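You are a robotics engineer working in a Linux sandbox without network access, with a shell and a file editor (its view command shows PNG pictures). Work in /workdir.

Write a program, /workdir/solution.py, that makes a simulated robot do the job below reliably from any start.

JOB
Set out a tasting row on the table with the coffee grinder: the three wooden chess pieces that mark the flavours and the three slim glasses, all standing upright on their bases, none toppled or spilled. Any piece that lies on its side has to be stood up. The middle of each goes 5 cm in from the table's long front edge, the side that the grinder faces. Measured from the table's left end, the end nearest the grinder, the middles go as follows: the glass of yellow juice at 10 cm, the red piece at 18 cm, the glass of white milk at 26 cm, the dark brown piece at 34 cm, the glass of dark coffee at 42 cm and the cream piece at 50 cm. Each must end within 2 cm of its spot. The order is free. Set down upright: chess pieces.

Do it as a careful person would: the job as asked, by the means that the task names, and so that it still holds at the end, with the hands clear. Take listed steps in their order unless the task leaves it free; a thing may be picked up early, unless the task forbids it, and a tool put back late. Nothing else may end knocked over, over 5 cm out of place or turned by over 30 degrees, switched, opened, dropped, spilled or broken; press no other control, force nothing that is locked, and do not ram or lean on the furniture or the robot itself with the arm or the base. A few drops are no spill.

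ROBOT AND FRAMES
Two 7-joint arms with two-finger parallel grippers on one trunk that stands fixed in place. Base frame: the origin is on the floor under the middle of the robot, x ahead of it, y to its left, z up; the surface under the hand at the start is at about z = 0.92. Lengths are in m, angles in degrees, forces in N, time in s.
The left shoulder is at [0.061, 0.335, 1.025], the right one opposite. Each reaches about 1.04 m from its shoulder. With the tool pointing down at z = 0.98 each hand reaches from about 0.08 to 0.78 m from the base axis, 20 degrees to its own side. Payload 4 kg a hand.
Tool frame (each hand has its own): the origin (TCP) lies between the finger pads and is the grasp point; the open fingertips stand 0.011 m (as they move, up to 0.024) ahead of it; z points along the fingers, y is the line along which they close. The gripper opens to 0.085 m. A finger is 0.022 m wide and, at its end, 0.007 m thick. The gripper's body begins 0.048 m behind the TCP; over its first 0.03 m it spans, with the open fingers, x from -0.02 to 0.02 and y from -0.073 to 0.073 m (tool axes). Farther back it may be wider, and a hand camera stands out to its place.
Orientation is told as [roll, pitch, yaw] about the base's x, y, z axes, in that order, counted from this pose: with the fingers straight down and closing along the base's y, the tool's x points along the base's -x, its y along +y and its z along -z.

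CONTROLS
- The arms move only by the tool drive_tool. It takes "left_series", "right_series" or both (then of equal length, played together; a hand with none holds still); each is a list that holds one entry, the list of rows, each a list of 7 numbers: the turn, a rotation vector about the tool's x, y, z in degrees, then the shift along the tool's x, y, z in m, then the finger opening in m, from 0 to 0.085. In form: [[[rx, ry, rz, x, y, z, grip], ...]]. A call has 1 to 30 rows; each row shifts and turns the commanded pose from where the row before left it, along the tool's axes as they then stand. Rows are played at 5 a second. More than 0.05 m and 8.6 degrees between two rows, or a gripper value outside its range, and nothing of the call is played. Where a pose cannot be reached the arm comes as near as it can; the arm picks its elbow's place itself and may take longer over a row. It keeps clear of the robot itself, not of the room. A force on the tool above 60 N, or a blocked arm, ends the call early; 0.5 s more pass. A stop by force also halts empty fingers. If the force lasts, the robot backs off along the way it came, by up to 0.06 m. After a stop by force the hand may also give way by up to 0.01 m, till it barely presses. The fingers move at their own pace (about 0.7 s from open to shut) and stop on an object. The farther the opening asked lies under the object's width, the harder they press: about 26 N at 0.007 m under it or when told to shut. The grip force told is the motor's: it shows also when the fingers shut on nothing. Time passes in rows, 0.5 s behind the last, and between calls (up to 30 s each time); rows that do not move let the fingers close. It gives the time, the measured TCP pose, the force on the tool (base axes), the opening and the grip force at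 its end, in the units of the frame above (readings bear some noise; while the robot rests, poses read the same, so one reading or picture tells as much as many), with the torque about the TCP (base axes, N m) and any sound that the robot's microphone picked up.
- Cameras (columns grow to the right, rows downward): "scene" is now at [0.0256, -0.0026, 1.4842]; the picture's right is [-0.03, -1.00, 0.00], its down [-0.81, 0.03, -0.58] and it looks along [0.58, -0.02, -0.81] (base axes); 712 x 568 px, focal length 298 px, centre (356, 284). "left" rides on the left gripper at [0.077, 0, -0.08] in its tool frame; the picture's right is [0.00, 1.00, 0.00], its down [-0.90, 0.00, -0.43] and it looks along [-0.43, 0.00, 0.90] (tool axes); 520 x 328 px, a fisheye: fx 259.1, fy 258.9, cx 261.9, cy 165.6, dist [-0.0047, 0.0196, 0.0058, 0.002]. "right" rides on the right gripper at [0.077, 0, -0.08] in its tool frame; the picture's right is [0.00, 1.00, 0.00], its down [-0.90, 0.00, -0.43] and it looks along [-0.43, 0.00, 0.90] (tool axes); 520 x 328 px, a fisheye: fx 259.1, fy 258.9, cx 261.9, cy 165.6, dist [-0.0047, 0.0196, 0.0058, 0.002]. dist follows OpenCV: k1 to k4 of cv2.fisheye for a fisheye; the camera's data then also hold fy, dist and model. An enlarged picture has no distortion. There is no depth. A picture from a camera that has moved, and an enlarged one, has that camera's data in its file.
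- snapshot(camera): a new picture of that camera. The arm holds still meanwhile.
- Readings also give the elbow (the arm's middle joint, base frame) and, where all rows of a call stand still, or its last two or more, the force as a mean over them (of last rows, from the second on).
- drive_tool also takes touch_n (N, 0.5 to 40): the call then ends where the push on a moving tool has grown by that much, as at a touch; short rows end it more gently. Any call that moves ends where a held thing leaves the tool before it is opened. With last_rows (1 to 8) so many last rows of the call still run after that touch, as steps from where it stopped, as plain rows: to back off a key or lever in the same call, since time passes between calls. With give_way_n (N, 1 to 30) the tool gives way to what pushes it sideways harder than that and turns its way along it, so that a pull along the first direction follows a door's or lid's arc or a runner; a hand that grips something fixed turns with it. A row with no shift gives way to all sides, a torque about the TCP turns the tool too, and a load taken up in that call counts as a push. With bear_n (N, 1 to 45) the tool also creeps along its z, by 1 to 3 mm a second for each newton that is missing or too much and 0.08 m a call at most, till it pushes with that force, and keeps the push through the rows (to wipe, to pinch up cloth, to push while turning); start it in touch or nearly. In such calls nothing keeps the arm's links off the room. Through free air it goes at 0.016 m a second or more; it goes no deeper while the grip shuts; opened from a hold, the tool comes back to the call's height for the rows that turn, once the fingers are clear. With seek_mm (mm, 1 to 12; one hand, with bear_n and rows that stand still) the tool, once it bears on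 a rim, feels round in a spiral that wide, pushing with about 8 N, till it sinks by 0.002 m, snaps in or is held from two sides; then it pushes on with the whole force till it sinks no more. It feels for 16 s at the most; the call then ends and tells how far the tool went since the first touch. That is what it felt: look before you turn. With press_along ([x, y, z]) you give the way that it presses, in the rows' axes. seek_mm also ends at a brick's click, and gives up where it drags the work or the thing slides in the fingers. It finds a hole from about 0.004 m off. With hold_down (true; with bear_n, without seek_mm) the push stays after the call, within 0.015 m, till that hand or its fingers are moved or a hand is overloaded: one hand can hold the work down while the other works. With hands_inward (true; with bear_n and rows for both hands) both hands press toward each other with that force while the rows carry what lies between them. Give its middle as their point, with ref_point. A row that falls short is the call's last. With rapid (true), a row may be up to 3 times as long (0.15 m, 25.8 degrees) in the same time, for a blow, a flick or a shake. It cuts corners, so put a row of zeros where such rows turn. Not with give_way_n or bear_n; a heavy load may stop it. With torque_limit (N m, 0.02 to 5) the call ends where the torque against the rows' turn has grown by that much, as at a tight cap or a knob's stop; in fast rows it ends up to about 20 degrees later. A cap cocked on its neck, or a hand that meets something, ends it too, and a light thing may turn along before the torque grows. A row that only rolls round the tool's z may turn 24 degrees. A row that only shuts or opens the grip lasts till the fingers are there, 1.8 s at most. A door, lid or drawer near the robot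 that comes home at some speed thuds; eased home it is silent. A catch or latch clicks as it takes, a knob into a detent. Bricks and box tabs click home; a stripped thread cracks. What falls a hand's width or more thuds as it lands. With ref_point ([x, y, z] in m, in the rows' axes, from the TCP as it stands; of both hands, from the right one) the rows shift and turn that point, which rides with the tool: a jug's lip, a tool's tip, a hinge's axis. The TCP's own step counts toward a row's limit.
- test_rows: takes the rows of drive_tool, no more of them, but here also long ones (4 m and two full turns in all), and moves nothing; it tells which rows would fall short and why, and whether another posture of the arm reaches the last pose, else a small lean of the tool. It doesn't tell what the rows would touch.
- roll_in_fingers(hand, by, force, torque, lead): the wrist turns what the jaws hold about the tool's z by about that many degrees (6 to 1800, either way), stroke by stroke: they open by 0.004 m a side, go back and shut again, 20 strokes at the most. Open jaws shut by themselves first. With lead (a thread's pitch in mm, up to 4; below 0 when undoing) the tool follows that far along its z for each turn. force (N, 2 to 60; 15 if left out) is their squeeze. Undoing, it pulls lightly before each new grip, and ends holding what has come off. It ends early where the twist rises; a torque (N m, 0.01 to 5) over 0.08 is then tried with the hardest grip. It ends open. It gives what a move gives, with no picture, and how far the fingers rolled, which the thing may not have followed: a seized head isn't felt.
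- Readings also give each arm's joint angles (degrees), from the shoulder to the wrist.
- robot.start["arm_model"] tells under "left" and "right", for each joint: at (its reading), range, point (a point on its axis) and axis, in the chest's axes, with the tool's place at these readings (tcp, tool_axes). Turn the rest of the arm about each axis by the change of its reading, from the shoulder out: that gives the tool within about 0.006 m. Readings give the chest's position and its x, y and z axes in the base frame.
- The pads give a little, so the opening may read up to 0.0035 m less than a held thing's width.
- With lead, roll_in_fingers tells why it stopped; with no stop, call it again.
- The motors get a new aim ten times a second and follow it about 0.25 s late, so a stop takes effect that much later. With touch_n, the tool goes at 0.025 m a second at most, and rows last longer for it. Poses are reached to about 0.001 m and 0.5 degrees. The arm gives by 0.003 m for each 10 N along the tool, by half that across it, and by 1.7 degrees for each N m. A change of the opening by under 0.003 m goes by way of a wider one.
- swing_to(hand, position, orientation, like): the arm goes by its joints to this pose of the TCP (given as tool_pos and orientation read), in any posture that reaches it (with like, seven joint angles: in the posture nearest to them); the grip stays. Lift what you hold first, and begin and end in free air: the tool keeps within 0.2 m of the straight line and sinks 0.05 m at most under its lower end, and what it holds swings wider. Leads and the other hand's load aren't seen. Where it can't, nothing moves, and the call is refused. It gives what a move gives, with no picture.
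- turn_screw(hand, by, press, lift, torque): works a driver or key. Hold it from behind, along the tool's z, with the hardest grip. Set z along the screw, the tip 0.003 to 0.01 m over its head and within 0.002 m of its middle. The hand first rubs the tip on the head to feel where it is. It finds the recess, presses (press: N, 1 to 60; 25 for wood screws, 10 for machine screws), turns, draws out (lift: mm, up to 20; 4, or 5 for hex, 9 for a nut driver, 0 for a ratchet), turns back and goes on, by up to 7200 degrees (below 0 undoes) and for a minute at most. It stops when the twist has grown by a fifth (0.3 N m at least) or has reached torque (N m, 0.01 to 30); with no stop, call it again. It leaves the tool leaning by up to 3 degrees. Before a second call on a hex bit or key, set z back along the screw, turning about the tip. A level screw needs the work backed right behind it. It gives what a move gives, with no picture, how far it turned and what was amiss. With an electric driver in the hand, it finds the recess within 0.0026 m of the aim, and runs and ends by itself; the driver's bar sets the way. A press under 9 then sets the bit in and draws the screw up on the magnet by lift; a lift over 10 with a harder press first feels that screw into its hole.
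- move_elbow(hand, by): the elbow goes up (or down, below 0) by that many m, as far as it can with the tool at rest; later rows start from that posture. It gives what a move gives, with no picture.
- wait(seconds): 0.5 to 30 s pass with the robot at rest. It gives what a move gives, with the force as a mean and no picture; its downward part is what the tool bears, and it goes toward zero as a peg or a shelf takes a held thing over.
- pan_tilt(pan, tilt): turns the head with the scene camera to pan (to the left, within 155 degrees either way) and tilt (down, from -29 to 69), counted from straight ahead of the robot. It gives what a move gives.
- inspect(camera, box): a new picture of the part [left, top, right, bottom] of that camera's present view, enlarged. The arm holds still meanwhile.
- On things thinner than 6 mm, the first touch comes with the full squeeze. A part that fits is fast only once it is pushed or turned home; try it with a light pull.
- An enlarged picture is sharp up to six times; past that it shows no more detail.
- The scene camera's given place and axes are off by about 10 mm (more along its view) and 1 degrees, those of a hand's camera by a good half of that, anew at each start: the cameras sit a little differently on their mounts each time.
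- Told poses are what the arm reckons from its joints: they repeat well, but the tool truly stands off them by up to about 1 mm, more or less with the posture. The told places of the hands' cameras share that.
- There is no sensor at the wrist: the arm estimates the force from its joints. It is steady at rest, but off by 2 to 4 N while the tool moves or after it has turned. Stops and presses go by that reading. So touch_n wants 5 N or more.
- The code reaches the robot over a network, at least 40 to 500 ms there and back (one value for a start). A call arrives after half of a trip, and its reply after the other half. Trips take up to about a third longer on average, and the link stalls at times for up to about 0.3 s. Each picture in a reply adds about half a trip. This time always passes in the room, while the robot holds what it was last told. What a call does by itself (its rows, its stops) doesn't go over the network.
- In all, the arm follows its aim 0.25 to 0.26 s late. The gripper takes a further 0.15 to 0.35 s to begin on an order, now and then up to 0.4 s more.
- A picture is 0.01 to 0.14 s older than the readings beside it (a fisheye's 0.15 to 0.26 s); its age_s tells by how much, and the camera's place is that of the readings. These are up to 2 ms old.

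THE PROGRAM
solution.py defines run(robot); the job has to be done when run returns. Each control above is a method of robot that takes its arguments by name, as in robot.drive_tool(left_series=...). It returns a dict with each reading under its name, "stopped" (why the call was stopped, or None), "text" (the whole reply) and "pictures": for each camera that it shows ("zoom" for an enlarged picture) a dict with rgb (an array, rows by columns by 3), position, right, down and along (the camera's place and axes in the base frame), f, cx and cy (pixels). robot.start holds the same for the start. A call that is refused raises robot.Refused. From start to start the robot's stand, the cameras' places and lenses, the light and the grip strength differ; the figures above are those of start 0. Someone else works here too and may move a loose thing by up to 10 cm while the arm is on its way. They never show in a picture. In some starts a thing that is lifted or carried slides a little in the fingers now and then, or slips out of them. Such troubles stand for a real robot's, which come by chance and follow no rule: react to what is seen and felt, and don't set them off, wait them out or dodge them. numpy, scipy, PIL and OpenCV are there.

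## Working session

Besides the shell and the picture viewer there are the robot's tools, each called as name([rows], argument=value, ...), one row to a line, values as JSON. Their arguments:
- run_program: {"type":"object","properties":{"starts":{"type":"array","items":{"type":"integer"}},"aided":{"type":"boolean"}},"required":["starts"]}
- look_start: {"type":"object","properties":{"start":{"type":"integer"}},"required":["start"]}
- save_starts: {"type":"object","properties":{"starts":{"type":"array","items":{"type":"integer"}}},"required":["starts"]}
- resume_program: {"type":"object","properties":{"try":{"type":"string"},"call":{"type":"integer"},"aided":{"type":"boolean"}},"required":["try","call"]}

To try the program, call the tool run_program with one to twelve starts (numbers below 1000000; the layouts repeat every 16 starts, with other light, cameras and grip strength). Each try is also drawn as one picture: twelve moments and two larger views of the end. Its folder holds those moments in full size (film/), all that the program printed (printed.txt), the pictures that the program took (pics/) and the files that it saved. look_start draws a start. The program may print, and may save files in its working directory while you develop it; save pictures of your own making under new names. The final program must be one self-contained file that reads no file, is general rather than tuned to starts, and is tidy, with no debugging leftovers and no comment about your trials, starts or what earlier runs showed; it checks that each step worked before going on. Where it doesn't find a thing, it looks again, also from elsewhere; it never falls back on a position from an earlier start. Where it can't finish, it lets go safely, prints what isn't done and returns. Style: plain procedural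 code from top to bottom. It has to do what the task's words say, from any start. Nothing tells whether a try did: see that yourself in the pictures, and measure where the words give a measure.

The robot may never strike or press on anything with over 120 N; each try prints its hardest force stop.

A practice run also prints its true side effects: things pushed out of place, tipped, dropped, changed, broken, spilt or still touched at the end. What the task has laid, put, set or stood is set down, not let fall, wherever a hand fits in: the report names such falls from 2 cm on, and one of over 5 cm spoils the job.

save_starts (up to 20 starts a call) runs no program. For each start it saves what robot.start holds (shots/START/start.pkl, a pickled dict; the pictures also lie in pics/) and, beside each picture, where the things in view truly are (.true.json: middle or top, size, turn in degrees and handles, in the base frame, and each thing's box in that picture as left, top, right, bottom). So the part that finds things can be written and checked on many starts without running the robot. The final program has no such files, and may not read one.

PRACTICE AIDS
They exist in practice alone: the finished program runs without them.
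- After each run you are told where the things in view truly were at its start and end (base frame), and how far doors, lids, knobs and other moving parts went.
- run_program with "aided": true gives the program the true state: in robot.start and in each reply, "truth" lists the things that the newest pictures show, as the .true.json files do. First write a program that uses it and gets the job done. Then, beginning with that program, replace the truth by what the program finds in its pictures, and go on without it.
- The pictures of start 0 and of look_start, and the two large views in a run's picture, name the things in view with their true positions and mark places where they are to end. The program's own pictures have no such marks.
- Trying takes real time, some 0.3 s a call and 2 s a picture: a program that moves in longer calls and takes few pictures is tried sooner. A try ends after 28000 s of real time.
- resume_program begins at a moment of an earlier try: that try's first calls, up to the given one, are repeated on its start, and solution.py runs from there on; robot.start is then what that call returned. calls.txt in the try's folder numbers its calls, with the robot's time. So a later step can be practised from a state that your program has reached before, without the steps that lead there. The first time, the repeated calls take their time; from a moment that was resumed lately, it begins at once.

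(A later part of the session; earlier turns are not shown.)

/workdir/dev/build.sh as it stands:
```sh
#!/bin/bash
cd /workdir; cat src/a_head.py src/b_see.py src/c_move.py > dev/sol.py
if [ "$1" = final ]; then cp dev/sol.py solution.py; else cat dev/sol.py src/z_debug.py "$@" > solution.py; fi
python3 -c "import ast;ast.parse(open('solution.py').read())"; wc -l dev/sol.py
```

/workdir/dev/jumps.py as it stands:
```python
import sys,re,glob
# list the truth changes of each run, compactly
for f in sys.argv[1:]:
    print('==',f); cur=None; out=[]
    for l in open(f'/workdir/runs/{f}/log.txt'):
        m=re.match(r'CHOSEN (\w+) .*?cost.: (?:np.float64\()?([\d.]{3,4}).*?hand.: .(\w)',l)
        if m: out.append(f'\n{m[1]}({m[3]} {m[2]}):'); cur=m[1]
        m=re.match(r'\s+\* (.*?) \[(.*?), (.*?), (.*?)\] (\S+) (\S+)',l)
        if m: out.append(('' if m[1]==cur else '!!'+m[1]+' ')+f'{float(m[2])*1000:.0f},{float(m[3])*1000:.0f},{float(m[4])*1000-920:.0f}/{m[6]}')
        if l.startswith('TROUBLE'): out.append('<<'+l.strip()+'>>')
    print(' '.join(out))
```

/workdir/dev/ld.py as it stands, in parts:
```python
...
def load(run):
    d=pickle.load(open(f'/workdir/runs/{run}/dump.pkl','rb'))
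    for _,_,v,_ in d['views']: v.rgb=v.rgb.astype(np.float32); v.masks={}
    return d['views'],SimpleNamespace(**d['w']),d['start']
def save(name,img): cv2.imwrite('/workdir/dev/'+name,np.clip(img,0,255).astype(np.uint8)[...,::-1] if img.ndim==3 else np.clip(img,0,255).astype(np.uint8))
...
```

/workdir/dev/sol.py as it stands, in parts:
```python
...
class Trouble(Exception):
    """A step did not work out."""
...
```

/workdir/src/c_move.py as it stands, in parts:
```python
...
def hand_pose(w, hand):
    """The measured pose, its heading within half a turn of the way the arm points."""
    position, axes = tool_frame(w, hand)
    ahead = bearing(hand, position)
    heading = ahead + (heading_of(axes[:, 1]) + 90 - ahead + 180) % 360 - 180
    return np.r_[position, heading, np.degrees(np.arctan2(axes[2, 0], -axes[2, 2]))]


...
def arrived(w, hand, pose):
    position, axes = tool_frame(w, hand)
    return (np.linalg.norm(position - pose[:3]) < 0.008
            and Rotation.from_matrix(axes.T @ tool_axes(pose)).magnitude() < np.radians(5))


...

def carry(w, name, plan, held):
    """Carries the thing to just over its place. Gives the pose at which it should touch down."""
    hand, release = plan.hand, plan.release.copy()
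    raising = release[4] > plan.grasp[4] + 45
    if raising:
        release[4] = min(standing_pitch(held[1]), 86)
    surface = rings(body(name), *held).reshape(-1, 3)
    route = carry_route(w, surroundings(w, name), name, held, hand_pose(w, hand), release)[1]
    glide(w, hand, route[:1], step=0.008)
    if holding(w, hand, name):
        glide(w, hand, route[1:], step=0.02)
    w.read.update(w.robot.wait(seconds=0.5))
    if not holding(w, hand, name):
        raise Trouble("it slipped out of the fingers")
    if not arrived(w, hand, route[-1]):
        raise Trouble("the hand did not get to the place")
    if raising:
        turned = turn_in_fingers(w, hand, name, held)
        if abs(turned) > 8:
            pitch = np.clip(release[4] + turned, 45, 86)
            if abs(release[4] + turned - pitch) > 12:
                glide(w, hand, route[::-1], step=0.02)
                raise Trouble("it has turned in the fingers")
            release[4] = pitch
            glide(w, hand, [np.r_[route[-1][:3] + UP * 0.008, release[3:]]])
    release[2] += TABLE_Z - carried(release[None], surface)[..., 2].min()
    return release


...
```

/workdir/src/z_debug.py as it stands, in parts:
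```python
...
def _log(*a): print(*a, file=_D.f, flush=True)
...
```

```bash
cd /workdir && awk '/^SCENE/{f=1} f{print; if(/MOVED/) exit}' runs/019_start101/log.txt | grep -v '   fit\|   rim\|inspect' | sed -E "s/np.float64\(([0-9]+\.[0-9]{1,2})[0-9]*\)/\1/g; s/array//g" | tr -s ' ' | cut -c1-230; ls runs/018_start101/film runs/018_start101/pics | head -70
```

```text
SCENE 67s [('scene', ([-11.6, 6.7, 5.2]), ([0.41, 0.89, 0.72])), ('left', ([-0.6, 4. , -0.6]), ([0.28, 0.33, 0.5 ])), ('right', ([0. , 1.7, 7.4]), ([-0.16, -0.1 , -0.16]))] 18304
PLANS red 1s 40 {'cost': 0.91, 'hand': 'left', 'opening': 0.042, 'grasp': ([ 0.6668, 0.2483, 0.9478, 161.7344, -20. ]), 'release': ([ 0.4751, 0.242 , 0.9563, 41.7344, 75. ])}
 route 0.0 33 top 0.98 mid [ 0.5709 0.2452 0.9794 101.7344 27.5 ]
 # 72 164s swing l [0.4366, 0.2767, 1.1302] [-0.1, -0.3, 171.1] g 0.0852 q [ 7 9 -1 81 0 90 1] 
 # 73 test left left hand would fall short: row 12, 13 (row 12: joint 6 at its end (1 is at the shoulder); short by 0.015 m and 12.0 degrees; another posture of the a
 route 0.0 31 top 0.98 mid [ 0.5729 0.2434 0.9794 109.2344 27.5 ]
 # 74 test left left hand would fall short: row 12, 13 (row 12: joint 6 at its end (1 is at the shoulder); short by 0.005 m and 4.0 degrees; another posture of the ar
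 route 0.0 29 top 0.98 mid [ 0.5753 0.2423 0.9794 116.7344 27.5 ]
 # 75 test left left hand would fall short: row 12, 13, 14 (row 12: joint 6 at its end (1 is at the shoulder); short by 0.006 m and 4.0 degrees; another posture of th
 route 0.0 27 top 0.98 mid [ 0.5779 0.2418 0.9794 124.2344 27.5 ]
 # 76 test left left hand would fall short: row 13, 14 (row 13: joint 6 at its end (1 is at the shoulder); short by 0.015 m and 12.0 degrees; another posture of the a
 route 0.0 51 top 0.98 mid [ 0.5739 0.2609 0.9794 49.2344 27.5 ]
 # 77 test left left hand would fall short: row 10, 11 (row 10: joint 6 at its end (1 is at the shoulder); short by 0.015 m and 12.0 degrees; another posture of the a
 route 0.0 33 top 0.98 mid [ 0.5709 0.2452 0.9794 101.7344 27.5 ]
 # 78 test left left hand would fall short: row 12, 13 (row 12: joint 6 at its end (1 is at the shoulder); short by 0.015 m and 12.0 degrees; another posture of the a
 route 0.0 33 top 0.978 mid [ 0.5718 0.2452 0.9781 101.7344 34.5 ]
 # 79 test left left hand would fall short: row 12, 13 (row 12: joint 6 at its end (1 is at the shoulder); short by 0.006 m and 4.0 degrees; another posture of the ar
 route 0.0 31 top 0.98 mid [ 0.5729 0.2434 0.9794 109.2344 27.5 ]
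 # 80 test left left hand would fall short: row 12, 13 (row 12: joint 6 at its end (1 is at the shoulder); short by 0.005 m and 4.0 degrees; another posture of the ar
 route 0.0 31 top 0.978 mid [ 0.5737 0.2435 0.9781 109.2344 34.5 ]
 # 81 test left left hand would fall short: row 12, 13, 14 (row 12: joint 6 at its end (1 is at the shoulder); short by 0.006 m and 4.0 degrees; another posture of th
 route 0.0 29 top 0.98 mid [ 0.5753 0.2423 0.9794 116.7344 27.5 ]
 # 82 test left left hand would fall short: row 12, 13, 14 (row 12: joint 6 at its end (1 is at the shoulder); short by 0.006 m and 4.0 degrees; another posture of th
 route 0.0 29 top 0.978 mid [ 0.576 0.2424 0.9781 116.7344 34.5 ]
 # 83 test left left hand would fall short: row 13, 14 (row 13: joint 6 at its end (1 is at the shoulder); short by 0.006 m and 4.0 degrees; another posture of the ar
 route 0.0 27 top 0.98 mid [ 0.5779 0.2418 0.9794 124.2344 27.5 ]
 # 84 test left left hand would fall short: row 13, 14 (row 13: joint 6 at its end (1 is at the shoulder); short by 0.015 m and 12.0 degrees; another posture of the a
 route 0.0 51 top 0.98 mid [ 0.5739 0.2609 0.9794 49.2344 27.5 ]
 # 85 test left left hand would fall short: row 10, 11 (row 10: joint 6 at its end (1 is at the shoulder); short by 0.015 m and 12.0 degrees; another posture of the a
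 route 0.0 51 top 0.978 mid [ 0.5747 0.2605 0.9781 49.2344 34.5 ]
 # 86 test left left hand would fall short: row 10, 11, 26, 27, 28, 29, 30 (row 10: joint 6 at its end (1 is at the shoulder); short by 0.015 m and 12.0 degrees; anot
 route 0.0 33 top 0.978 mid [ 0.5718 0.2452 0.9781 101.7344 34.5 ]
 # 87 test left left hand would fall short: row 12, 13 (row 12: joint 6 at its end (1 is at the shoulder); short by 0.006 m and 4.0 degrees; another posture of the ar
 route 0.0 31 top 0.978 mid [ 0.5737 0.2435 0.9781 109.2344 34.5 ]
 # 88 test left left hand would fall short: row 12, 13, 14 (row 12: joint 6 at its end (1 is at the shoulder); short by 0.006 m and 4.0 degrees; another posture of th
 route 0.0 53 top 0.978 mid [ 0.5771 0.2613 0.9781 41.7344 34.5 ]
 # 89 test left left hand would fall short: row 10, 11 (row 10: joint 6 at its end (1 is at the shoulder); short by 0.015 m and 12.0 degrees; another posture of the a
 route 0.0 29 top 0.978 mid [ 0.576 0.2424 0.9781 116.7344 34.5 ]
 # 90 test left left hand would fall short: row 13, 14 (row 13: joint 6 at its end (1 is at the shoulder); short by 0.006 m and 4.0 degrees; another posture of the ar
 route 0.0 51 top 0.978 mid [ 0.5747 0.2605 0.9781 49.2344 34.5 ]
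 # 91 test left left hand would fall short: row 10, 11, 26, 27, 28, 29, 30 (row 10: joint 6 at its end (1 is at the shoulder); short by 0.015 m and 12.0 degrees; anot
 route 0.0 53 top 0.978 mid [ 0.5771 0.2613 0.9781 41.7344 34.5 ]
 # 92 test left left hand would fall short: row 10, 11 (row 10: joint 6 at its end (1 is at the shoulder); short by 0.015 m and 12.0 degrees; another posture of the a
 route 0.0 11 top 0.96 mid [ 0.5989 0.2525 0.9604 -25.7656 20. ]
 # 93 test left every row is in reach
CHOSEN red 0s {'cost': 3.66, 'hand': 'left', 'opening': 0.042, 'grasp': ([ 0.6668, 0.2483, 0.9478, -18.2656, 20. ]), 'release': ([ 0.5309, 0.2568, 0.9478, -33.2656, 20. ])}
 # 94 173s drive l [0.6353, 0.2602, 1.0812] [0.0, 15.1, 161.8] g 0.0852 q [ 4 26 -2 67 -2 71 13] 
 # 96 snapshot {'camera': 'left'}
 # 101 184s drive l [0.667, 0.2471, 0.9825] [-0.1, 20.0, 161.0] g 0.042 q [ 3 31 -3 80 -4 50 15] 
 # 104 189s drive l [0.6678, 0.2472, 0.9468] [-0.1, 20.0, 161.0] g 0.042 q [ 3 33 -4 84 -4 44 15] 
 # 105 191s drive l [0.6678, 0.247, 0.9472] [-0.1, 20.1, 160.6] g 0.012 q [ 3 33 -4 84 -4 44 16] 
 * red [0.678, 0.242, 0.929] -111.0 93
 route 0.0 11 top 0.962 mid [ 0.5994 0.2519 0.9617 -26.3156 20.05 ]
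 # 106 192s drive l [0.6678, 0.247, 0.9617] [-0.1, 20.1, 160.6] g 0.012 q [ 3 32 -4 82 -4 46 16] 
 * red [0.678, 0.243, 0.944] -111.0 93
 # 107 195s drive l [0.5301, 0.2564, 0.9624] [0.4, 20.0, 146.8] g 0.012 q [ -9 18 -13 107 -10 39 36] 
 * red [0.539, 0.25, 0.944] -125.0 93
 # 109 199s drive l [0.5307, 0.2565, 0.9469] [-0.3, 20.1, 146.6] g 0.012 q [ -8 19 -13 108 -9 36 36] STOP stopped in row 11 (left hand): the force on the tool changed by as much as 
 * red [0.539, 0.25, 0.929] -125.0 93
 # 110 201s drive l [0.5307, 0.2565, 0.9469] [-0.3, 20.1, 146.6] g 0.0424 q [ -8 19 -13 108 -9 36 36] 
 * red [0.539, 0.249, 0.928] -126.0 95
 # 111 203s drive l [0.5123, 0.2688, 1.0263] [0.4, 20.1, 146.9] g 0.0424 q [-11 11 -13 102 -11 51 37] 
MOVED red
runs/018_start101/film:
00_0s.png
01_28s.png
02_51s.png
03_77s.png
04_100s.png
05_157s.png
06_207s.png
07_267s.png
08_334s.png
09_422s.png
10_522s.png
11_645s.png

runs/018_start101/pics:
000_left.json
000_left.png
000_right.json
000_right.png
000_scene.json
000_scene.png
007_scene.json
007_scene.png
008_zoom.json
008_zoom.png
009_zoom.json
009_zoom.png
014_left.json
014_left.png
018_left.json
018_left.png
022_left.json
022_left.png
025_left.json
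025_left.png
029_left.json
029_left.png
033_left.json
033_left.png
037_left.json
037_left.png
041_left.json
041_left.png
044_left.json
044_left.png
054_right.json
054_right.png
058_right.json
058_right.png
061_right.json
061_right.png
065_right.json
065_right.png
069_right.json
069_right.png
072_right.json
072_right.png
076_right.json
076_right.png
079_right.json
079_right.png
083_right.json
083_right.png
088_zoom.json
088_zoom.png
090_zoom.json
090_zoom.png
116_left.json
116_left.png
118_zoom.json
```

```bash
cd /workdir && cat > solution.py <<'E'
def run(robot):
    print(robot.start.get("text"))
    print(robot.wait(seconds=0.5)["text"][:400])
E
```

```text
(no output)
```

resume_program(try="018_start101", call=107, aided=true)

```text
start 101: the program ran to its end; ended at 195 s after 1 calls; force stops 0; side effects: chess red is still touched; picture: runs/020_start101/film.png
truly, at the start (base frame, m): chess queen middle [0.677, 0.242, 0.928], turned -110.0 degrees; machine table top [0.58, 0.0, 0.92], turned -90.0 degrees; chess bishop middle [0.608, -0.416, 0.931], turned 2.0 degrees; chess bishop middle [0.606, -0.116, 0.928], turned -180.0 degrees; aroma glass middle [0.63, 0.35, 0.969], turned -90.0 degrees; aroma glass middle [0.69, 0.09, 0.969], turned -90.0 degrees; aroma glass middle [0.7, 0.0, 0.969], turned -90.0 degrees; black-handled portafilter middle [0.55, -0.21, 0.941], turned -90.0 degrees; tamping mat middle [0.56, -0.27, 0.923], turned -90.0 degrees; wood-handled portafilter middle [0.55, -0.325, 0.941], turned -90.0 degrees
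truly, at the end (base frame, m): chess queen middle [0.541, 0.249, 0.938], turned -119.0 degrees; machine table top [0.58, 0.0, 0.92], turned -90.0 degrees; chess bishop middle [0.608, -0.416, 0.931], turned 2.0 degrees; chess bishop middle [0.606, -0.116, 0.928], turned -180.0 degrees; aroma glass middle [0.63, 0.35, 0.969], turned -90.0 degrees; aroma glass middle [0.69, 0.09, 0.969], turned -90.0 degrees; aroma glass middle [0.7, 0.0, 0.969], turned -90.0 degrees; knock box middle [0.8, 0.23, 0.967], turned -90.0 degrees; espresso machine power switch middle [0.547, -0.56, 1.281], turned to 50.0 degrees (shut 0.0, open 50.0); grinder catch tray middle [0.842, 0.03, 0.927], turned -90.0 degrees; wood-handled portafilter middle [0.55, -0.325, 0.941], turned -90.0 degrees; first brew key middle [0.568, -0.72, 1.27], slid to -0.0 (shut 0.0, open 0.002); grind key middle [0.847, 0.03, 1.155], slid to -0.0 (shut 0.0, open 0.002)
truly, parts that move: grind key slides from 0 (shut) to 2 (open) mm: -0 at the start, -0 to -0 on the way, -0 at the end; espresso machine power switch turns from 0 (shut) to 50 (open) degrees: 50 at the start, 50 to 50 on the way, 50 at the end; first brew key slides from 0 (shut) to 2 (open) mm: -0 at the start, -0 to -0 on the way, -0 at the end
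t: 193.6
left_tool_pos: [0.5321, 0.2566, 0.9619]
left_orientation: [0.3, 20.0, 146.8]
left_wrist_force: [0.4, 1.2, -0.7]
left_moment: [-0.1, -0.08, -0.25]
left_grip_width: 0.012
left_finger_force: 43.4
left_joint angles: [-8.4, 17.7, -13.2, 106.4, -9.5, 39.3, 36.1]
left_elbow: [0.185, 0.354, 1.4261]
right_tool_pos: [0.2371, -0.4827, 1.1604]
right_orientation: [-0.1, 0.2, 140.2]
right_wrist_force: [-2.2, -1.9, -4.2]
right_moment: [0.68, 0.08, -0.08]
right_grip_width: 0.0852
right_finger_force: 0.1
right_joint angles: [-47.0, -10.9, -4.3, 95.0, -0.9, 95.7, 2.9]
right_elbow: [0.0019, -0.275, 1.4379]
left joints allow a turn about the tool's z of: [210.0, -260.0]
chest position: [-0.0001, -0.0001, 1.0249]
chest axes: [[1.0, 0.0, 0.0], [0.0, 1.0, 0.0], [0.0, 0.0, 1.0]]
head pan, tilt: [0.0, 45.1]
t: 194.8
left_tool_pos: [0.5319, 0.2562, 0.961]
left_orientation: [0.4, 19.9, 146.8]
left_wrist_force: [-0.3, 0.9, 0.2]
left_mean force: [-0.37, 0.93, 0.07]
left_moment: [-0.03, -0.13, -0.18]
left_grip_width: 0.012
left_finger_force: 44.2
left_joint angles: [-8.3, 17.8, -13.2, 106.4, -9.5, 39.3, 36.1]
left_elbow: [0.185, 0.354, 1.4261]
right_tool_pos: [0.2371, -0.4827, 1.1604]
right_orientation: [
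```

resume_program(try="018_start101", call=134, aided=true)

```text
start 101: the program ran to its end; ended at 246 s after 1 calls; force stops 0; side effects: none; picture: runs/021_start101/film.png
truly, at the start (base frame, m): chess queen middle [0.677, 0.242, 0.928], turned -110.0 degrees; machine table top [0.58, 0.0, 0.92], turned -90.0 degrees; chess bishop middle [0.608, -0.416, 0.931], turned 2.0 degrees; chess bishop middle [0.606, -0.116, 0.928], turned -180.0 degrees; aroma glass middle [0.63, 0.35, 0.969], turned -90.0 degrees; aroma glass middle [0.69, 0.09, 0.969], turned -90.0 degrees; aroma glass middle [0.7, 0.0, 0.969], turned -90.0 degrees; black-handled portafilter middle [0.55, -0.21, 0.941], turned -90.0 degrees; tamping mat middle [0.56, -0.27, 0.923], turned -90.0 degrees; wood-handled portafilter middle [0.55, -0.325, 0.941], turned -90.0 degrees
truly, at the end (base frame, m): chess queen middle [0.487, 0.209, 0.929], turned 152.0 degrees; machine table top [0.58, 0.0, 0.92], turned -90.0 degrees; chess bishop middle [0.608, -0.416, 0.931], turned 2.0 degrees; chess bishop middle [0.606, -0.116, 0.928], turned -180.0 degrees; aroma glass middle [0.63, 0.35, 0.969], turned -90.0 degrees; aroma glass middle [0.69, 0.09, 0.969], turned -90.0 degrees; aroma glass middle [0.7, 0.0, 0.969], turned -90.0 degrees; knock box middle [0.8, 0.23, 0.967], turned -90.0 degrees; espresso machine power switch middle [0.547, -0.56, 1.281], turned to 50.0 degrees (shut 0.0, open 50.0); grinder catch tray middle [0.842, 0.03, 0.927], turned -90.0 degrees; wood-handled portafilter middle [0.55, -0.325, 0.941], turned -90.0 degrees; first brew key middle [0.568, -0.72, 1.27], slid to -0.0 (shut 0.0, open 0.002)
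truly, parts that move: espresso machine power switch turns from 0 (shut) to 50 (open) degrees: 50 at the start, 50 to 50 on the way, 50 at the end; first brew key slides from 0 (shut) to 2 (open) mm: -0 at the start, -0 to -0 on the way, -0 at the end; grind key slides from 0 (shut) to 2 (open) mm: -0 at the start, -0 to -0 on the way, -0 at the end
t: 244.6
left_tool_pos: [0.4923, 0.2439, 0.9769]
left_orientation: [0.4, 47.7, -107.6]
left_wrist_force: [-2.3, 1.6, 0.8]
left_moment: [-0.07, -0.53, -0.51]
left_grip_width: 0.0
left_finger_force: 32.5
left_joint angles: [52.3, 32.9, 18.8, 96.5, 37.0, 72.5, -125.2]
left_elbow: [0.205, 0.151, 1.3771]
right_tool_pos: [0.2369, -0.4831, 1.1603]
right_orientation: [0.0, 0.2, 140.2]
right_wrist_force: [-0.9, -2.7, -4.0]
right_moment: [0.77, 0.39, 0.03]
right_grip_width: 0.0852
right_finger_force: 0.1
right_joint angles: [-47.0, -10.9, -4.3, 95.0, -0.9, 95.6, 2.9]
right_elbow: [0.0009, -0.275, 1.4379]
left joints allow a turn about the tool's z of: [320.0, -140.0]
chest position: [-0.0001, -0.0003, 1.0249]
chest axes: [[1.0, 0.0, 0.0], [0.0, 1.0, 0.0002], [0.0, -0.0002, 1.0]]
head pan, tilt: [0.0, 45.1]
stopped in row 8 (left hand): the held thing left the tool; the commanded pose is now the measured one
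t: 245.9
left_tool_pos: [0.4923, 0.2448, 0.9773]
left_orientation: [0.4, 47.6, -107.4]
left_wrist_force: [-2.3, 1.3, 0.2]
left_mean force: [-2.09, 1.39, 0.22]
left_moment: [0.02, -0.57, -0.53]
left_grip_width: 0.0
left_finger_force: 33.3
left_joint angles: [52.2, 32.8, 18.8, 96.5, 36.9, 72.5, -125.2]
left_elbow: [0.205, 0.1519, 1.3771]
right_tool_pos: [0.237, -0.4828, 1.1604]
right_orientation: [-
```

```bash
cd /workdir && awk '/^MOVED/{n++} n==1{print} n==2{print; c++; if(c>8) exit}' runs/019_start101/log.txt | grep -v '   fit\|   rim\|inspect' | sed -E "s/np.float64\(([0-9]+\.[0-9]{1,2})[0-9]*\)/\1/g; s/array//g" | tr -s ' ' | cut -c1-200
```

```text
MOVED red
 # 112 204s drive l [0.5116, 0.269, 1.0795] [-0.3, 20.1, 146.5] g 0.0424 q [-11 8 -13 95 -10 60 35] 
 # 113 206s drive l [0.4373, 0.2788, 1.1304] [-0.1, 0.1, 171.8] g 0.0852 q [ -2 10 -11 81 2 90 -1] 
 # 114 209s swing l [0.237, 0.4823, 1.1604] [0.0, -0.1, -140.0] g 0.0852 q [-45 -11 -3 95 0 96 2] 
STOCK 1s rss 301 missing [] todo ['red', 'cream', 'dark', 'juice', 'milk', 'coffee']
BACKDROP 0
PLANS red 1s 40 {'cost': 0.42, 'hand': 'left', 'opening': 0.042, 'grasp': ([ 0.5285, 0.259 , 0.9478, 145.7867, -20. ]), 'release': ([ 0.4748, 0.2423, 0.9563, 40.7867, 75. ])}
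 route 0.0 31 top 0.98 mid [ 0.5017 0.2507 0.9794 93.2867 27.5 ]
 # 117 216s swing l [0.4337, 0.2624, 1.13] [0.0, -0.1, 169.0] g 0.0852 q [ 8 9 -2 81 0 90 1] 
 # 118 test left every row is in reach
CHOSEN red 0s {'cost': 0.42, 'hand': 'left', 'opening': 0.042, 'grasp': ([ 0.5285, 0.259 , 0.9478, 145.7867, -20. ]), 'release': ([ 0.4748, 0.2423, 0.9563, 40.7867, 75. ])}
 # 119 222s drive l [0.5467, 0.2352, 1.0804] [0.2, 14.8, -34.1] g 0.0852 q [ 23 38 22 50 -6 108 -151] 
 # 121 snapshot {'camera': 'left'}
 # 126 230s drive l [0.5301, 0.254, 0.9828] [-0.2, -19.9, -34.3] g 0.042 q [ 16 16 18 105 -23 46 -131] 
 # 129 234s drive l [0.5311, 0.2554, 0.9481] [0.0, -20.2, -34.5] g 0.042 q [ 15 18 16 109 -26 40 -127] 
 # 130 236s drive l [0.5311, 0.2553, 0.9485] [0.0, -20.2, -34.5] g 0.012 q [ 15 18 16 109 -26 40 -127] 
 * red [0.539, 0.249, 0.929] -126.0 94
 route 0.0 31 top 0.98 mid [ 0.503 0.2488 0.9795 93.1433 27.0488]
 # 131 237s drive l [0.5309, 0.2552, 0.9603] [0.0, -20.2, -34.5] g 0.012 q [ 15 17 17 108 -25 42 -128] 
 * red [0.539, 0.249, 0.941] -126.0 94
 # 132 241s drive l [0.5034, 0.2482, 0.9797] [0.0, 27.4, -86.6] g 0.012 q [ 37 32 17 84 16 78 -120] 
 * red [0.503, 0.258, 0.955] -157.0 27
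 # 133 245s drive l [0.4743, 0.2418, 0.9684] [0.7, 74.2, -138.8] g 0.012 q [ 72 39 22 128 76 63 -162] 
 * red [0.493, 0.257, 0.959] 151.0 19
 turned -20.472366347721184
 # 137 250s drive l [0.4754, 0.2425, 0.9769] [0.0, 53.6, -139.3] g 0.012 q [ 62 22 19 123 64 54 -134] 
 * red [0.49, 0.255, 0.959] 152.0 1
 # 138 253s drive l [0.4753, 0.2426, 0.9648] [-0.1, 53.8, -139.3] g 0.012 q [ 62 24 19 124 66 52 -137] STOP stopped in row 10 (left hand): the force on the tool changed by as much as 
 * red [0.49, 0.255, 0.947] 152.0 1
 # 139 254s drive l [0.4753, 0.2425, 0.9648] [-0.1, 53.8, -139.3] g 0.0416 q [ 62 24 19 124 66 52 -137] 
 * red [0.49, 0.254, 0.947] 152.0 0
 # 140 256s drive l [0.4451, 0.2166, 1.0133] [0.0, 53.7, -139.3] g 0.0416 q [ 67 17 16 120 58 63 -130] 
MOVED red
 # 141 258s drive l [0.445, 0.2168, 1.0807] [0.1, 53.6, -139.3] g 0.0416 q [ 67 10 15 114 55 72 -119] 
 # 142 261s drive l [0.4247, 0.222, 1.1289] [-0.1, 0.0, 162.8] g 0.0852 q [51 10 44 82 -7 90 9] 
 # 143 266s swing l [0.237, 0.4828, 1.1602] [-0.1, 0.0, -140.0] g 0.0852 q [-45 -11 -3 95 0 96 2] 
```

```bash
cd /workdir && cp dev/final_v1.py solution.py; ls runs/018_start101/pics | grep png | sed -n 26,56p | tr '\n' ' '; python3 - <<'E'
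from PIL import Image, ImageDraw
import glob,os
fs=sorted(glob.glob('/workdir/runs/018_start101/pics/*.png'))[26:50]
W=320
im=Image.new('RGB',(W*6,W*4))
for i,f in enumerate(fs):
    a=Image.open(f).convert('RGB'); a.thumbnail((W,W)); ImageDraw.Draw(a).text((4,4),os.path.basename(f),fill='yellow')
    im.paste(a,(i%6*W,i//6*W))
im.save('/workdir/dev/m101.png')
E
```

```text
090_zoom.png 116_left.png 118_zoom.png 119_zoom.png 121_zoom.png 124_zoom.png 140_zoom.png 141_zoom.png 147_left.png 148_zoom.png 149_zoom.png 151_zoom.png 154_zoom.png 170_zoom.png 171_zoom.png 176_left.png 177_zoom.png 178_zoom.png 181_zoom.png 184_zoom.png 193_zoom.png 201_zoom.png 202_zoom.png 208_right.png 209_zoom.png 210_zoom.png 212_zoom.png 215_zoom.png 224_zoom.png 234_zoom.png 235_zoom.png 
```

View /workdir/dev/m101.png

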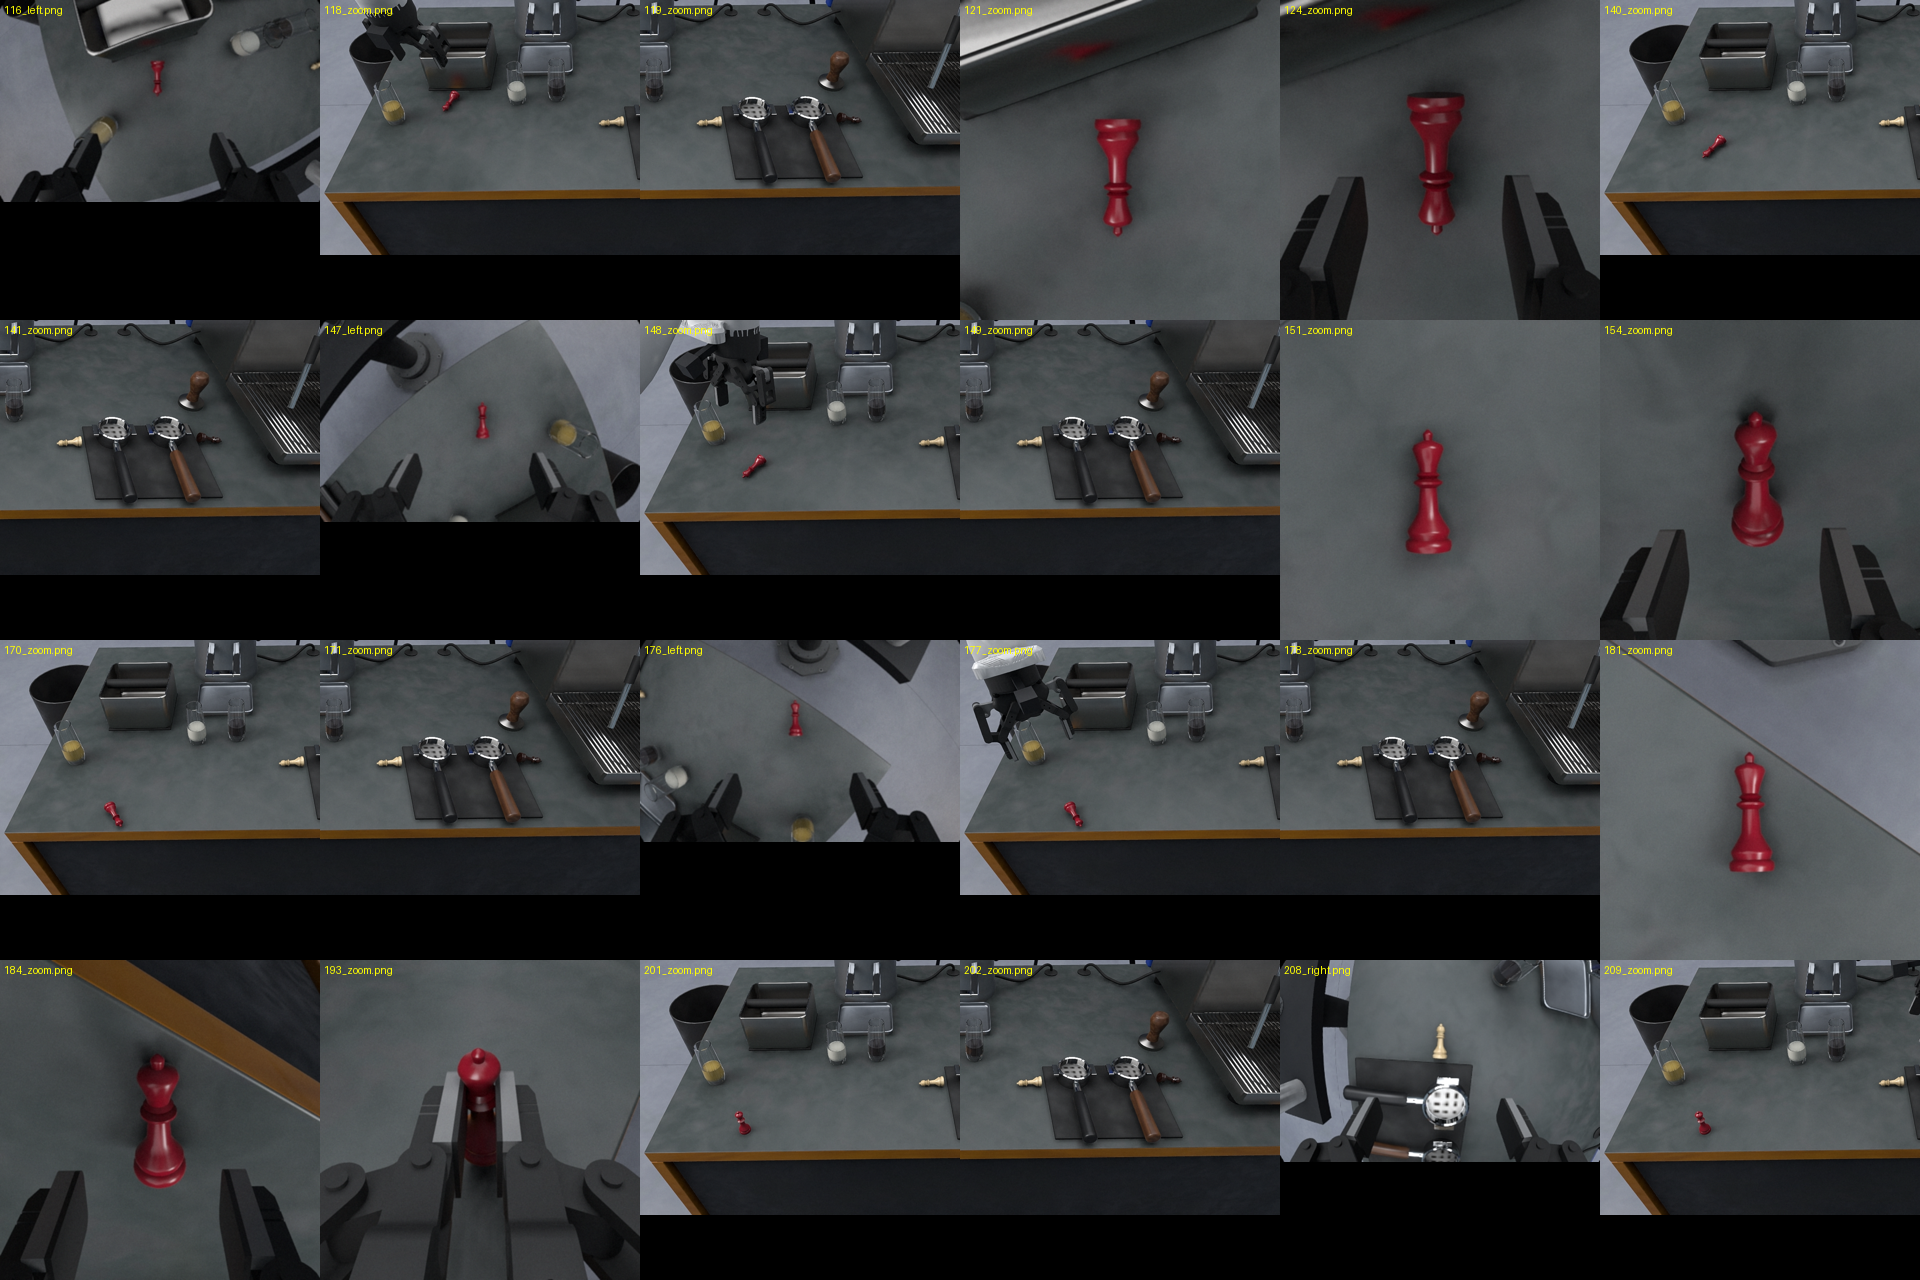

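```bash
cd /workdir && cat > solution.py <<'E'
def run(robot):
    print(robot.start.get("text")[:330])
E
```

```text
(no output)
```

resume_program(try="018_start101", call=135)

```text
start 101: the program ran to its end; ended at 248 s after 0 calls; force stops 0; side effects: chess red is still touched; picture: runs/022_start101/film.png
truly, at the start (base frame, m): chess queen middle [0.677, 0.242, 0.928], turned -110.0 degrees; machine table top [0.58, 0.0, 0.92], turned -90.0 degrees; chess bishop middle [0.608, -0.416, 0.931], turned 2.0 degrees; chess bishop middle [0.606, -0.116, 0.928], turned -180.0 degrees; aroma glass middle [0.63, 0.35, 0.969], turned -90.0 degrees; aroma glass middle [0.69, 0.09, 0.969], turned -90.0 degrees; aroma glass middle [0.7, 0.0, 0.969], turned -90.0 degrees; black-handled portafilter middle [0.55, -0.21, 0.941], turned -90.0 degrees; tamping mat middle [0.56, -0.27, 0.923], turned -90.0 degrees; wood-handled portafilter middle [0.55, -0.325, 0.941], turned -90.0 degrees
truly, at the end (base frame, m): chess queen middle [0.49, 0.252, 0.959], turned 157.0 degrees; machine table top [0.58, 0.0, 0.92], turned -90.0 degrees; chess bishop middle [0.608, -0.416, 0.931], turned 2.0 degrees; chess bishop middle [0.606, -0.116, 0.928], turned -180.0 degrees; aroma glass middle [0.63, 0.35, 0.969], turned -90.0 degrees; aroma glass middle [0.69, 0.09, 0.969], turned -90.0 degrees; aroma glass middle [0.7, 0.0, 0.969], turned -90.0 degrees; knock box middle [0.8, 0.23, 0.967], turned -90.0 degrees; espresso machine power switch middle [0.547, -0.56, 1.281], turned to 50.0 degrees (shut 0.0, open 50.0); wood-handled portafilter middle [0.55, -0.325, 0.941], turned -90.0 degrees; first brew key middle [0.568, -0.72, 1.27],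 slid to -0.0 (shut 0.0, open 0.002); grinder catch tray middle [0.842, 0.03, 0.927], turned -90.0 degrees
truly, parts that move: espresso machine power switch turns from 0 (shut) to 50 (open) degrees: 50 at the start, 50 to 50 on the way, 50 at the end; first brew key slides from 0 (shut) to 2 (open) mm: -0 at the start, -0 to -0 on the way, -0 at the end
t: 247.4
left_tool_pos: [0.4759, 0.2403, 0.9673]
left_orientation: [0.6, 75.6, -137.6]
left_wrist_force: [-2.6, -0.3, 0.5]
left_mean force: [-2.75, -0.26, 0.37]
left_moment: [0.18, -0.2, -0.34]
left_grip_width: 0.012
left_finger_force: 44.1
left_joint angles: [73.5, 41.4, 23.8, 126.4, 74.4, 63.3, -161.6]
left_elbow: [0.145, 0.06
```

```bash
cd /workdir && cat > solution.py <<'E'
def run(robot):
    print("\n".join(l for l in robot.start.get("text").split("\n") if not l.startswith(("right","chest"))))
E
python3 - <<'E'
import json,numpy as np
for n in ('151_zoom','154_zoom','147_left'):
    j=json.load(open(f'/workdir/runs/018_start101/pics/{n}.json')); print(n,j)
E
```

```text
151_zoom {'position': [0.5014, 0.2653, 1.1771], 'right': [0.5508, 0.8346, 0.0021], 'down': [0.82, -0.5417, 0.1851], 'along': [0.1556, -0.1002, -0.9827], 'f': 880.3, 'cx': 232.7, 'cy': 288.6, 'age_s': 0.192}
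154_zoom {'position': [0.4512, 0.3082, 1.0319], 'right': [0.5469, 0.8372, -0.0007], 'down': [0.5887, -0.3839, 0.7113], 'along': [0.5953, -0.3895, -0.7028], 'f': 649.0, 'cx': 274.6, 'cy': 241.9, 'age_s': 0.219}
147_left {'position': [0.5013, 0.2653, 1.1771], 'right': [0.5508, 0.8347, 0.0022], 'down': [0.82, -0.5416, 0.1851], 'along': [0.1557, -0.1001, -0.9827], 'f': 259.1, 'cx': 261.9, 'cy': 165.6, 'fy': 258.9, 'dist': [-0.0047, 0.0196, 0.0058, 0.002], 'model': 'fisheye', 'age_s': 0.213}
```

resume_program(try="018_start101", call=134)

```text
start 101: the program ran to its end; ended at 246 s after 0 calls; force stops 0; side effects: chess red is still touched; picture: runs/023_start101/film.png
truly, at the start (base frame, m): chess queen middle [0.677, 0.242, 0.928], turned -110.0 degrees; machine table top [0.58, 0.0, 0.92], turned -90.0 degrees; chess bishop middle [0.608, -0.416, 0.931], turned 2.0 degrees; chess bishop middle [0.606, -0.116, 0.928], turned -180.0 degrees; aroma glass middle [0.63, 0.35, 0.969], turned -90.0 degrees; aroma glass middle [0.69, 0.09, 0.969], turned -90.0 degrees; aroma glass middle [0.7, 0.0, 0.969], turned -90.0 degrees; black-handled portafilter middle [0.55, -0.21, 0.941], turned -90.0 degrees; tamping mat middle [0.56, -0.27, 0.923], turned -90.0 degrees; wood-handled portafilter middle [0.55, -0.325, 0.941], turned -90.0 degrees
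truly, at the end (base frame, m): chess queen middle [0.49, 0.252, 0.959], turned 157.0 degrees; machine table top [0.58, 0.0, 0.92], turned -90.0 degrees; chess bishop middle [0.608, -0.416, 0.931], turned 2.0 degrees; chess bishop middle [0.606, -0.116, 0.928], turned -180.0 degrees; aroma glass middle [0.63, 0.35, 0.969], turned -90.0 degrees; aroma glass middle [0.69, 0.09, 0.969], turned -90.0 degrees; aroma glass middle [0.7, 0.0, 0.969], turned -90.0 degrees; knock box middle [0.8, 0.23, 0.967], turned -90.0 degrees; espresso machine power switch middle [0.547, -0.56, 1.281], turned to 50.0 degrees (shut 0.0, open 50.0); wood-handled portafilter middle [0.55, -0.325, 0.941], turned -90.0 degrees; first brew key middle [0.568, -0.72, 1.27], slid to -0.0 (shut 0.0, open 0.002); grinder catch tray middle [0.842, 0.03, 0.927], turned -90.0 degrees
truly, parts that move: espresso machine power switch turns from 0 (shut) to 50 (open) degrees: 50 at the start, 50 to 50 on the way, 50 at the end; first brew key slides from 0 (shut) to 2 (open) mm: -0 at the start, -0 to -0 on the way, -0 at the end
t: 246.1
left_tool_pos: [0.4759, 0.2402, 0.9672]
left_orientation: [0.4, 75.7, -137.8]
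left_wrist_force: [-1.9, 0.1, 1.0]
left_moment: [0.08, -0.12, -0.3]
left_grip_width: 0.012
left_finger_force: 43.4
left_joint angles: [73.5, 41.5, 23.8, 126.4, 74.5, 63.3, -161.7]
left_elbow: [0.145, 0.063, 1.3381]
left joints allow a turn about the tool's z of: [340.0, -10.0]
head pan, tilt: [0.0, 45.1]
```

resume_program(try="018_start101", call=133)

```text
start 101: the program ran to its end; ended at 242 s after 0 calls; force stops 0; side effects: chess red is still touched; picture: runs/024_start101/film.png
truly, at the start (base frame, m): chess queen middle [0.677, 0.242, 0.928], turned -110.0 degrees; machine table top [0.58, 0.0, 0.92], turned -90.0 degrees; chess bishop middle [0.608, -0.416, 0.931], turned 2.0 degrees; chess bishop middle [0.606, -0.116, 0.928], turned -180.0 degrees; aroma glass middle [0.63, 0.35, 0.969], turned -90.0 degrees; aroma glass middle [0.69, 0.09, 0.969], turned -90.0 degrees; aroma glass middle [0.7, 0.0, 0.969], turned -90.0 degrees; black-handled portafilter middle [0.55, -0.21, 0.941], turned -90.0 degrees; tamping mat middle [0.56, -0.27, 0.923], turned -90.0 degrees; wood-handled portafilter middle [0.55, -0.325, 0.941], turned -90.0 degrees
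truly, at the end (base frame, m): chess queen middle [0.505, 0.254, 0.959], turned -158.0 degrees; machine table top [0.58, 0.0, 0.92], turned -90.0 degrees; chess bishop middle [0.608, -0.416, 0.931], turned 2.0 degrees; chess bishop middle [0.606, -0.116, 0.928], turned -180.0 degrees; aroma glass middle [0.63, 0.35, 0.969], turned -90.0 degrees; aroma glass middle [0.69, 0.09, 0.969], turned -90.0 degrees; aroma glass middle [0.7, 0.0, 0.969], turned -90.0 degrees; knock box middle [0.8, 0.23, 0.967], turned -90.0 degrees; espresso machine power switch middle [0.547, -0.56, 1.281], turned to 50.0 degrees (shut 0.0, open 50.0); grinder catch tray middle [0.842, 0.03, 0.927], turned -90.0 degrees; wood-handled portafilter middle [0.55, -0.325, 0.941], turned -90.0 degrees; first brew key middle [0.568, -0.72, 1.27], slid to -0.0 (shut 0.0, open 0.002); grind key middle [0.847, 0.03, 1.155], slid to -0.0 (shut 0.0, open 0.002)
truly, parts that move: espresso machine power switch turns from 0 (shut) to 50 (open) degrees: 50 at the start, 50 to 50 on the way, 50 at the end; first brew key slides from 0 (shut) to 2 (open) mm: -0 at the start, -0 to -0 on the way, -0 at the end; grind key slides from 0 (shut) to 2 (open) mm: -0 at the start, -0 to -0 on the way, -0 at the end
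t: 242.3
left_tool_pos: [0.5053, 0.2477, 0.9782]
left_orientation: [0.0, 27.6, -86.1]
left_wrist_force: [0.2, 0.8, 0.3]
left_moment: [-0.01, -0.12, -0.13]
left_grip_width: 0.012
left_finger_force: 43.4
left_joint angles: [37.0, 32.1, 17.5, 83.2, 15.9, 78.5, -119.8]
left_elbow: [0.243, 0.199, 1.3801]
left joints allow a turn about the tool's z of: [330.0, -120.0]
head pan, tilt: [0.0, 45.1]
```

```bash
cd /workdir && python3 - <<'E'
p='src/c_move.py'; s=open(p).read()
s=s.replace('''def carry(w, name, plan, held):
''','''def lay_back(w, hand, route):
    """Takes a piece that is being raised back along its route, so that it cannot topple near the edge."""
    reached = np.argmin(np.abs(route[:, 4] - hand_pose(w, hand)[4]))
    glide(w, hand, route[reached::-1], step=0.02)


def carry(w, name, plan, held):
''',1)
a='''    if not arrived(w, hand, route[-1]):
        raise Trouble("the hand did not get to the place")
'''
assert a in s
s=s.replace(a,'''    if not arrived(w, hand, route[-1]):
        if raising:
            lay_back(w, hand, route)
        raise Trouble("the hand did not get to the place")
''')
a='''                glide(w, hand, route[::-1], step=0.02)
'''
assert a in s
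s=s.replace(a,'''                lay_back(w, hand, route)
''')
open(p,'w').write(s)
E
cat > dev/t_short.py <<'E'

_g=glide; _cut=set()
def glide(w,hand,keys,**k):
    if len(keys)>15 and keys[-1][4]>keys[0][4]+45 and hand not in _cut:
        _cut.add(hand); _log('CUT',hand); keys=keys[:-3] if hand=='left' else keys[:len(keys)//2]
    return _g(w,hand,keys,**k)
E
dev/build.sh dev/t_short.py
```

```text
1292 dev/sol.py
```

run_program(starts=[101,102], aided=true)

```text
start 101: the program ran to its end; ended at 705 s after 357 calls; force stops 0; side effects: none; picture: runs/025_start101/film.png
truly, at the start (base frame, m): chess queen middle [0.677, 0.242, 0.928], turned -110.0 degrees; machine table top [0.58, 0.0, 0.92], turned -90.0 degrees; chess bishop middle [0.608, -0.416, 0.931], turned 2.0 degrees; chess bishop middle [0.606, -0.116, 0.928], turned -180.0 degrees; aroma glass middle [0.63, 0.35, 0.969], turned -90.0 degrees; aroma glass middle [0.69, 0.09, 0.969], turned -90.0 degrees; aroma glass middle [0.7, 0.0, 0.969], turned -90.0 degrees; black-handled portafilter middle [0.55, -0.21, 0.941], turned -90.0 degrees; tamping mat middle [0.56, -0.27, 0.923], turned -90.0 degrees; wood-handled portafilter middle [0.55, -0.325, 0.941], turned -90.0 degrees
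truly, at the end (base frame, m): chess queen middle [0.488, 0.252, 0.947], turned 157.0 degrees; machine table top [0.58, 0.0, 0.92], turned -90.0 degrees; chess bishop middle [0.491, 0.093, 0.945], turned 62.0 degrees; chess bishop middle [0.491, -0.066, 0.945], turned 97.0 degrees; aroma glass middle [0.49, 0.334, 0.969], turned -90.0 degrees; aroma glass middle [0.489, 0.171, 0.969], turned -75.0 degrees; aroma glass middle [0.491, 0.011, 0.969], turned -44.0 degrees; espresso machine power switch middle [0.547, -0.56, 1.281], turned to 50.0 degrees (shut 0.0, open 50.0); wood-handled portafilter middle [0.55, -0.325, 0.941], turned -90.0 degrees; first brew key middle [0.568, -0.72, 1.27], slid to -0.0 (shut 0.0, open 0.002)
truly, parts that move: espresso machine power switch turns from 0 (shut) to 50 (open) degrees: 50 at the start, 50 to 50 on the way, 50 at the end; first brew key slides from 0 (shut) to 2 (open) mm: -0 at the start, -0 to -0 on the way, -0 at the end; grinder power switch turns from 0 (shut) to 50 (open) degrees: 50 at the start, 50 to 50 on the way, 50 at the end; grind key slides from 0 (shut) to 2 (open) mm: -0 at the start, -0 to -0 on the way, -0 at the end
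Trouble with the red piece: the hand did not get to the place
Trouble with the cream piece: the hand did not get to the place
The tasting row is set out.

start 102: the program ran to its end; ended at 575 s after 313 calls; force stops 0; side effects: none; picture: runs/025_start102/film.png
truly, at the start (base frame, m): chess queen middle [0.627, 0.292, 0.928], turned -110.0 degrees; machine table top [0.53, 0.05, 0.92], turned -90.0 degrees; chess bishop middle [0.558, -0.366, 0.931], turned 2.0 degrees; chess bishop middle [0.556, -0.066, 0.928], turned -180.0 degrees; aroma glass middle [0.58, 0.4, 0.969], turned -90.0 degrees; aroma glass middle [0.64, 0.14, 0.969], turned -90.0 degrees; aroma glass middle [0.65, 0.05, 0.969], turned -90.0 degrees; black-handled portafilter middle [0.5, -0.16, 0.941], turned -90.0 degrees; tamping mat middle [0.51, -0.22, 0.923], turned -90.0 degrees; wood-handled portafilter middle [0.5, -0.275, 0.941], turned -90.0 degrees; grind key middle [0.797, 0.08, 1.155], slid to -0.0 (shut 0.0, open 0.002); knock box middle [0.75, 0.28, 0.967], turned -90.0 degrees; grinder catch tray middle [0.792, 0.08, 0.927], turned -90.0 degrees; coffee tamper middle [0.69, -0.37, 0.962], turned -90.0 degrees
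truly, at the end (base frame, m): chess queen middle [0.442, 0.305, 0.947], turned 170.0 degrees; machine table top [0.53, 0.05, 0.92], turned -90.0 degrees; chess bishop middle [0.441, 0.144, 0.945], turned 90.0 degrees; chess bishop middle [0.441, -0.015, 0.945], turned 116.0 degrees; aroma glass middle [0.441, 0.388, 0.969], turned -91.0 degrees; aroma glass middle [0.442, 0.224, 0.969], turned -14.0 degrees; aroma glass middle [0.442, 0.065, 0.969], turned -60.0 degrees; espresso machine power switch middle [0.497, -0.51, 1.281], turned to 50.0 degrees (shut 0.0, open 50.0); wood-handled portafilter middle [0.5, -0.275, 0.941], turned -90.0 degrees; tamping mat middle [0.51, -0.22, 0.923], turned -90.0 degrees
truly, parts that move: grind key slides from 0 (shut) to 2 (open) mm: -0 at the start, -0 to -0 on the way, -0 at the end; espresso machine power switch turns from 0 (shut) to 50 (open) degrees: 50 at the start, 50 to 50 on the way, 50 at the end; grinder power switch turns from 0 (shut) to 50 (open) degrees: 50 at the start, 50 to 50 on the way, 50 at the end
Trouble with the red piece: the hand did not get to the place
Trouble with the cream piece: the hand did not get to the place
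The tasting row is set out.
```

```bash
cd /workdir && python3 dev/jumps.py 025_start101 025_start102 | grep -E "==|^red|^cream"; dev/build.sh final; cp solution.py dev/final_v2.py; md5sum solution.py; tail -14 solution.py
```

```text
== 025_start101
red(l 3.66): 677,241,9/95 677,241,24/95 541,248,24/95 540,248,23/95 541,248,8/95 541,247,8/95 
red(l 0.43): 541,247,9/94 540,247,21/95 507,252,38/53 493,254,41/9 505,253,39/50 540,247,20/94 541,248,8/95 540,247,8/95 <<TROUBLE move_thing the hand did not get to the place>> 
red(l 0.74): 540,247,9/94 540,247,21/94 505,252,40/46 488,251,41/1 488,251,27/0 488,252,27/0 
cream(r 0.55): 605,-117,9/96 605,-117,21/96 541,-79,35/48 541,-79,36/48 605,-116,21/95 605,-116,8/95 604,-116,8/95 <<TROUBLE move_thing the hand did not get to the place>> 
cream(r 0.74): 604,-116,9/95 603,-116,22/95 540,-79,35/47 491,-67,33/0 491,-67,25/0 491,-66,25/0 
== 025_start102
red(l 0.67): 627,292,9/94 627,292,21/93 535,298,38/52 457,304,43/8 528,299,40/49 627,293,20/93 627,292,9/95 627,291,8/95 <<TROUBLE move_thing the hand did not get to the place>> 
red(l 0.96): 627,291,9/93 626,291,21/93 523,299,41/46 441,303,41/2 441,304,36/2 442,305,27/0 
cream(r 0.47): 556,-66,9/94 556,-67,22/94 491,-31,36/47 557,-66,23/94 557,-66,9/95 557,-66,8/96 <<TROUBLE move_thing the hand did not get to the place>> 
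cream(r 0.74): 558,-66,9/95 558,-66,21/95 493,-30,36/47 441,-16,35/0 441,-15,35/0 441,-15,25/0 
1292 dev/sol.py
34085ff190a9bd13ae42304b4668bebb  solution.py
    return w


def run(robot):
    w = new_world(robot)
    try:
        measure_scene(w)
        set_out_row(w)
    except (Trouble, robot.Refused) as trouble:
        print(f"Stopping: {trouble}")
        with suppress(robot.Refused):
            withdraw(w)
    left = not_done(w)
    print("Not done: " + ", ".join(map(label, left)) if left else "The tasting row is set out.")
```

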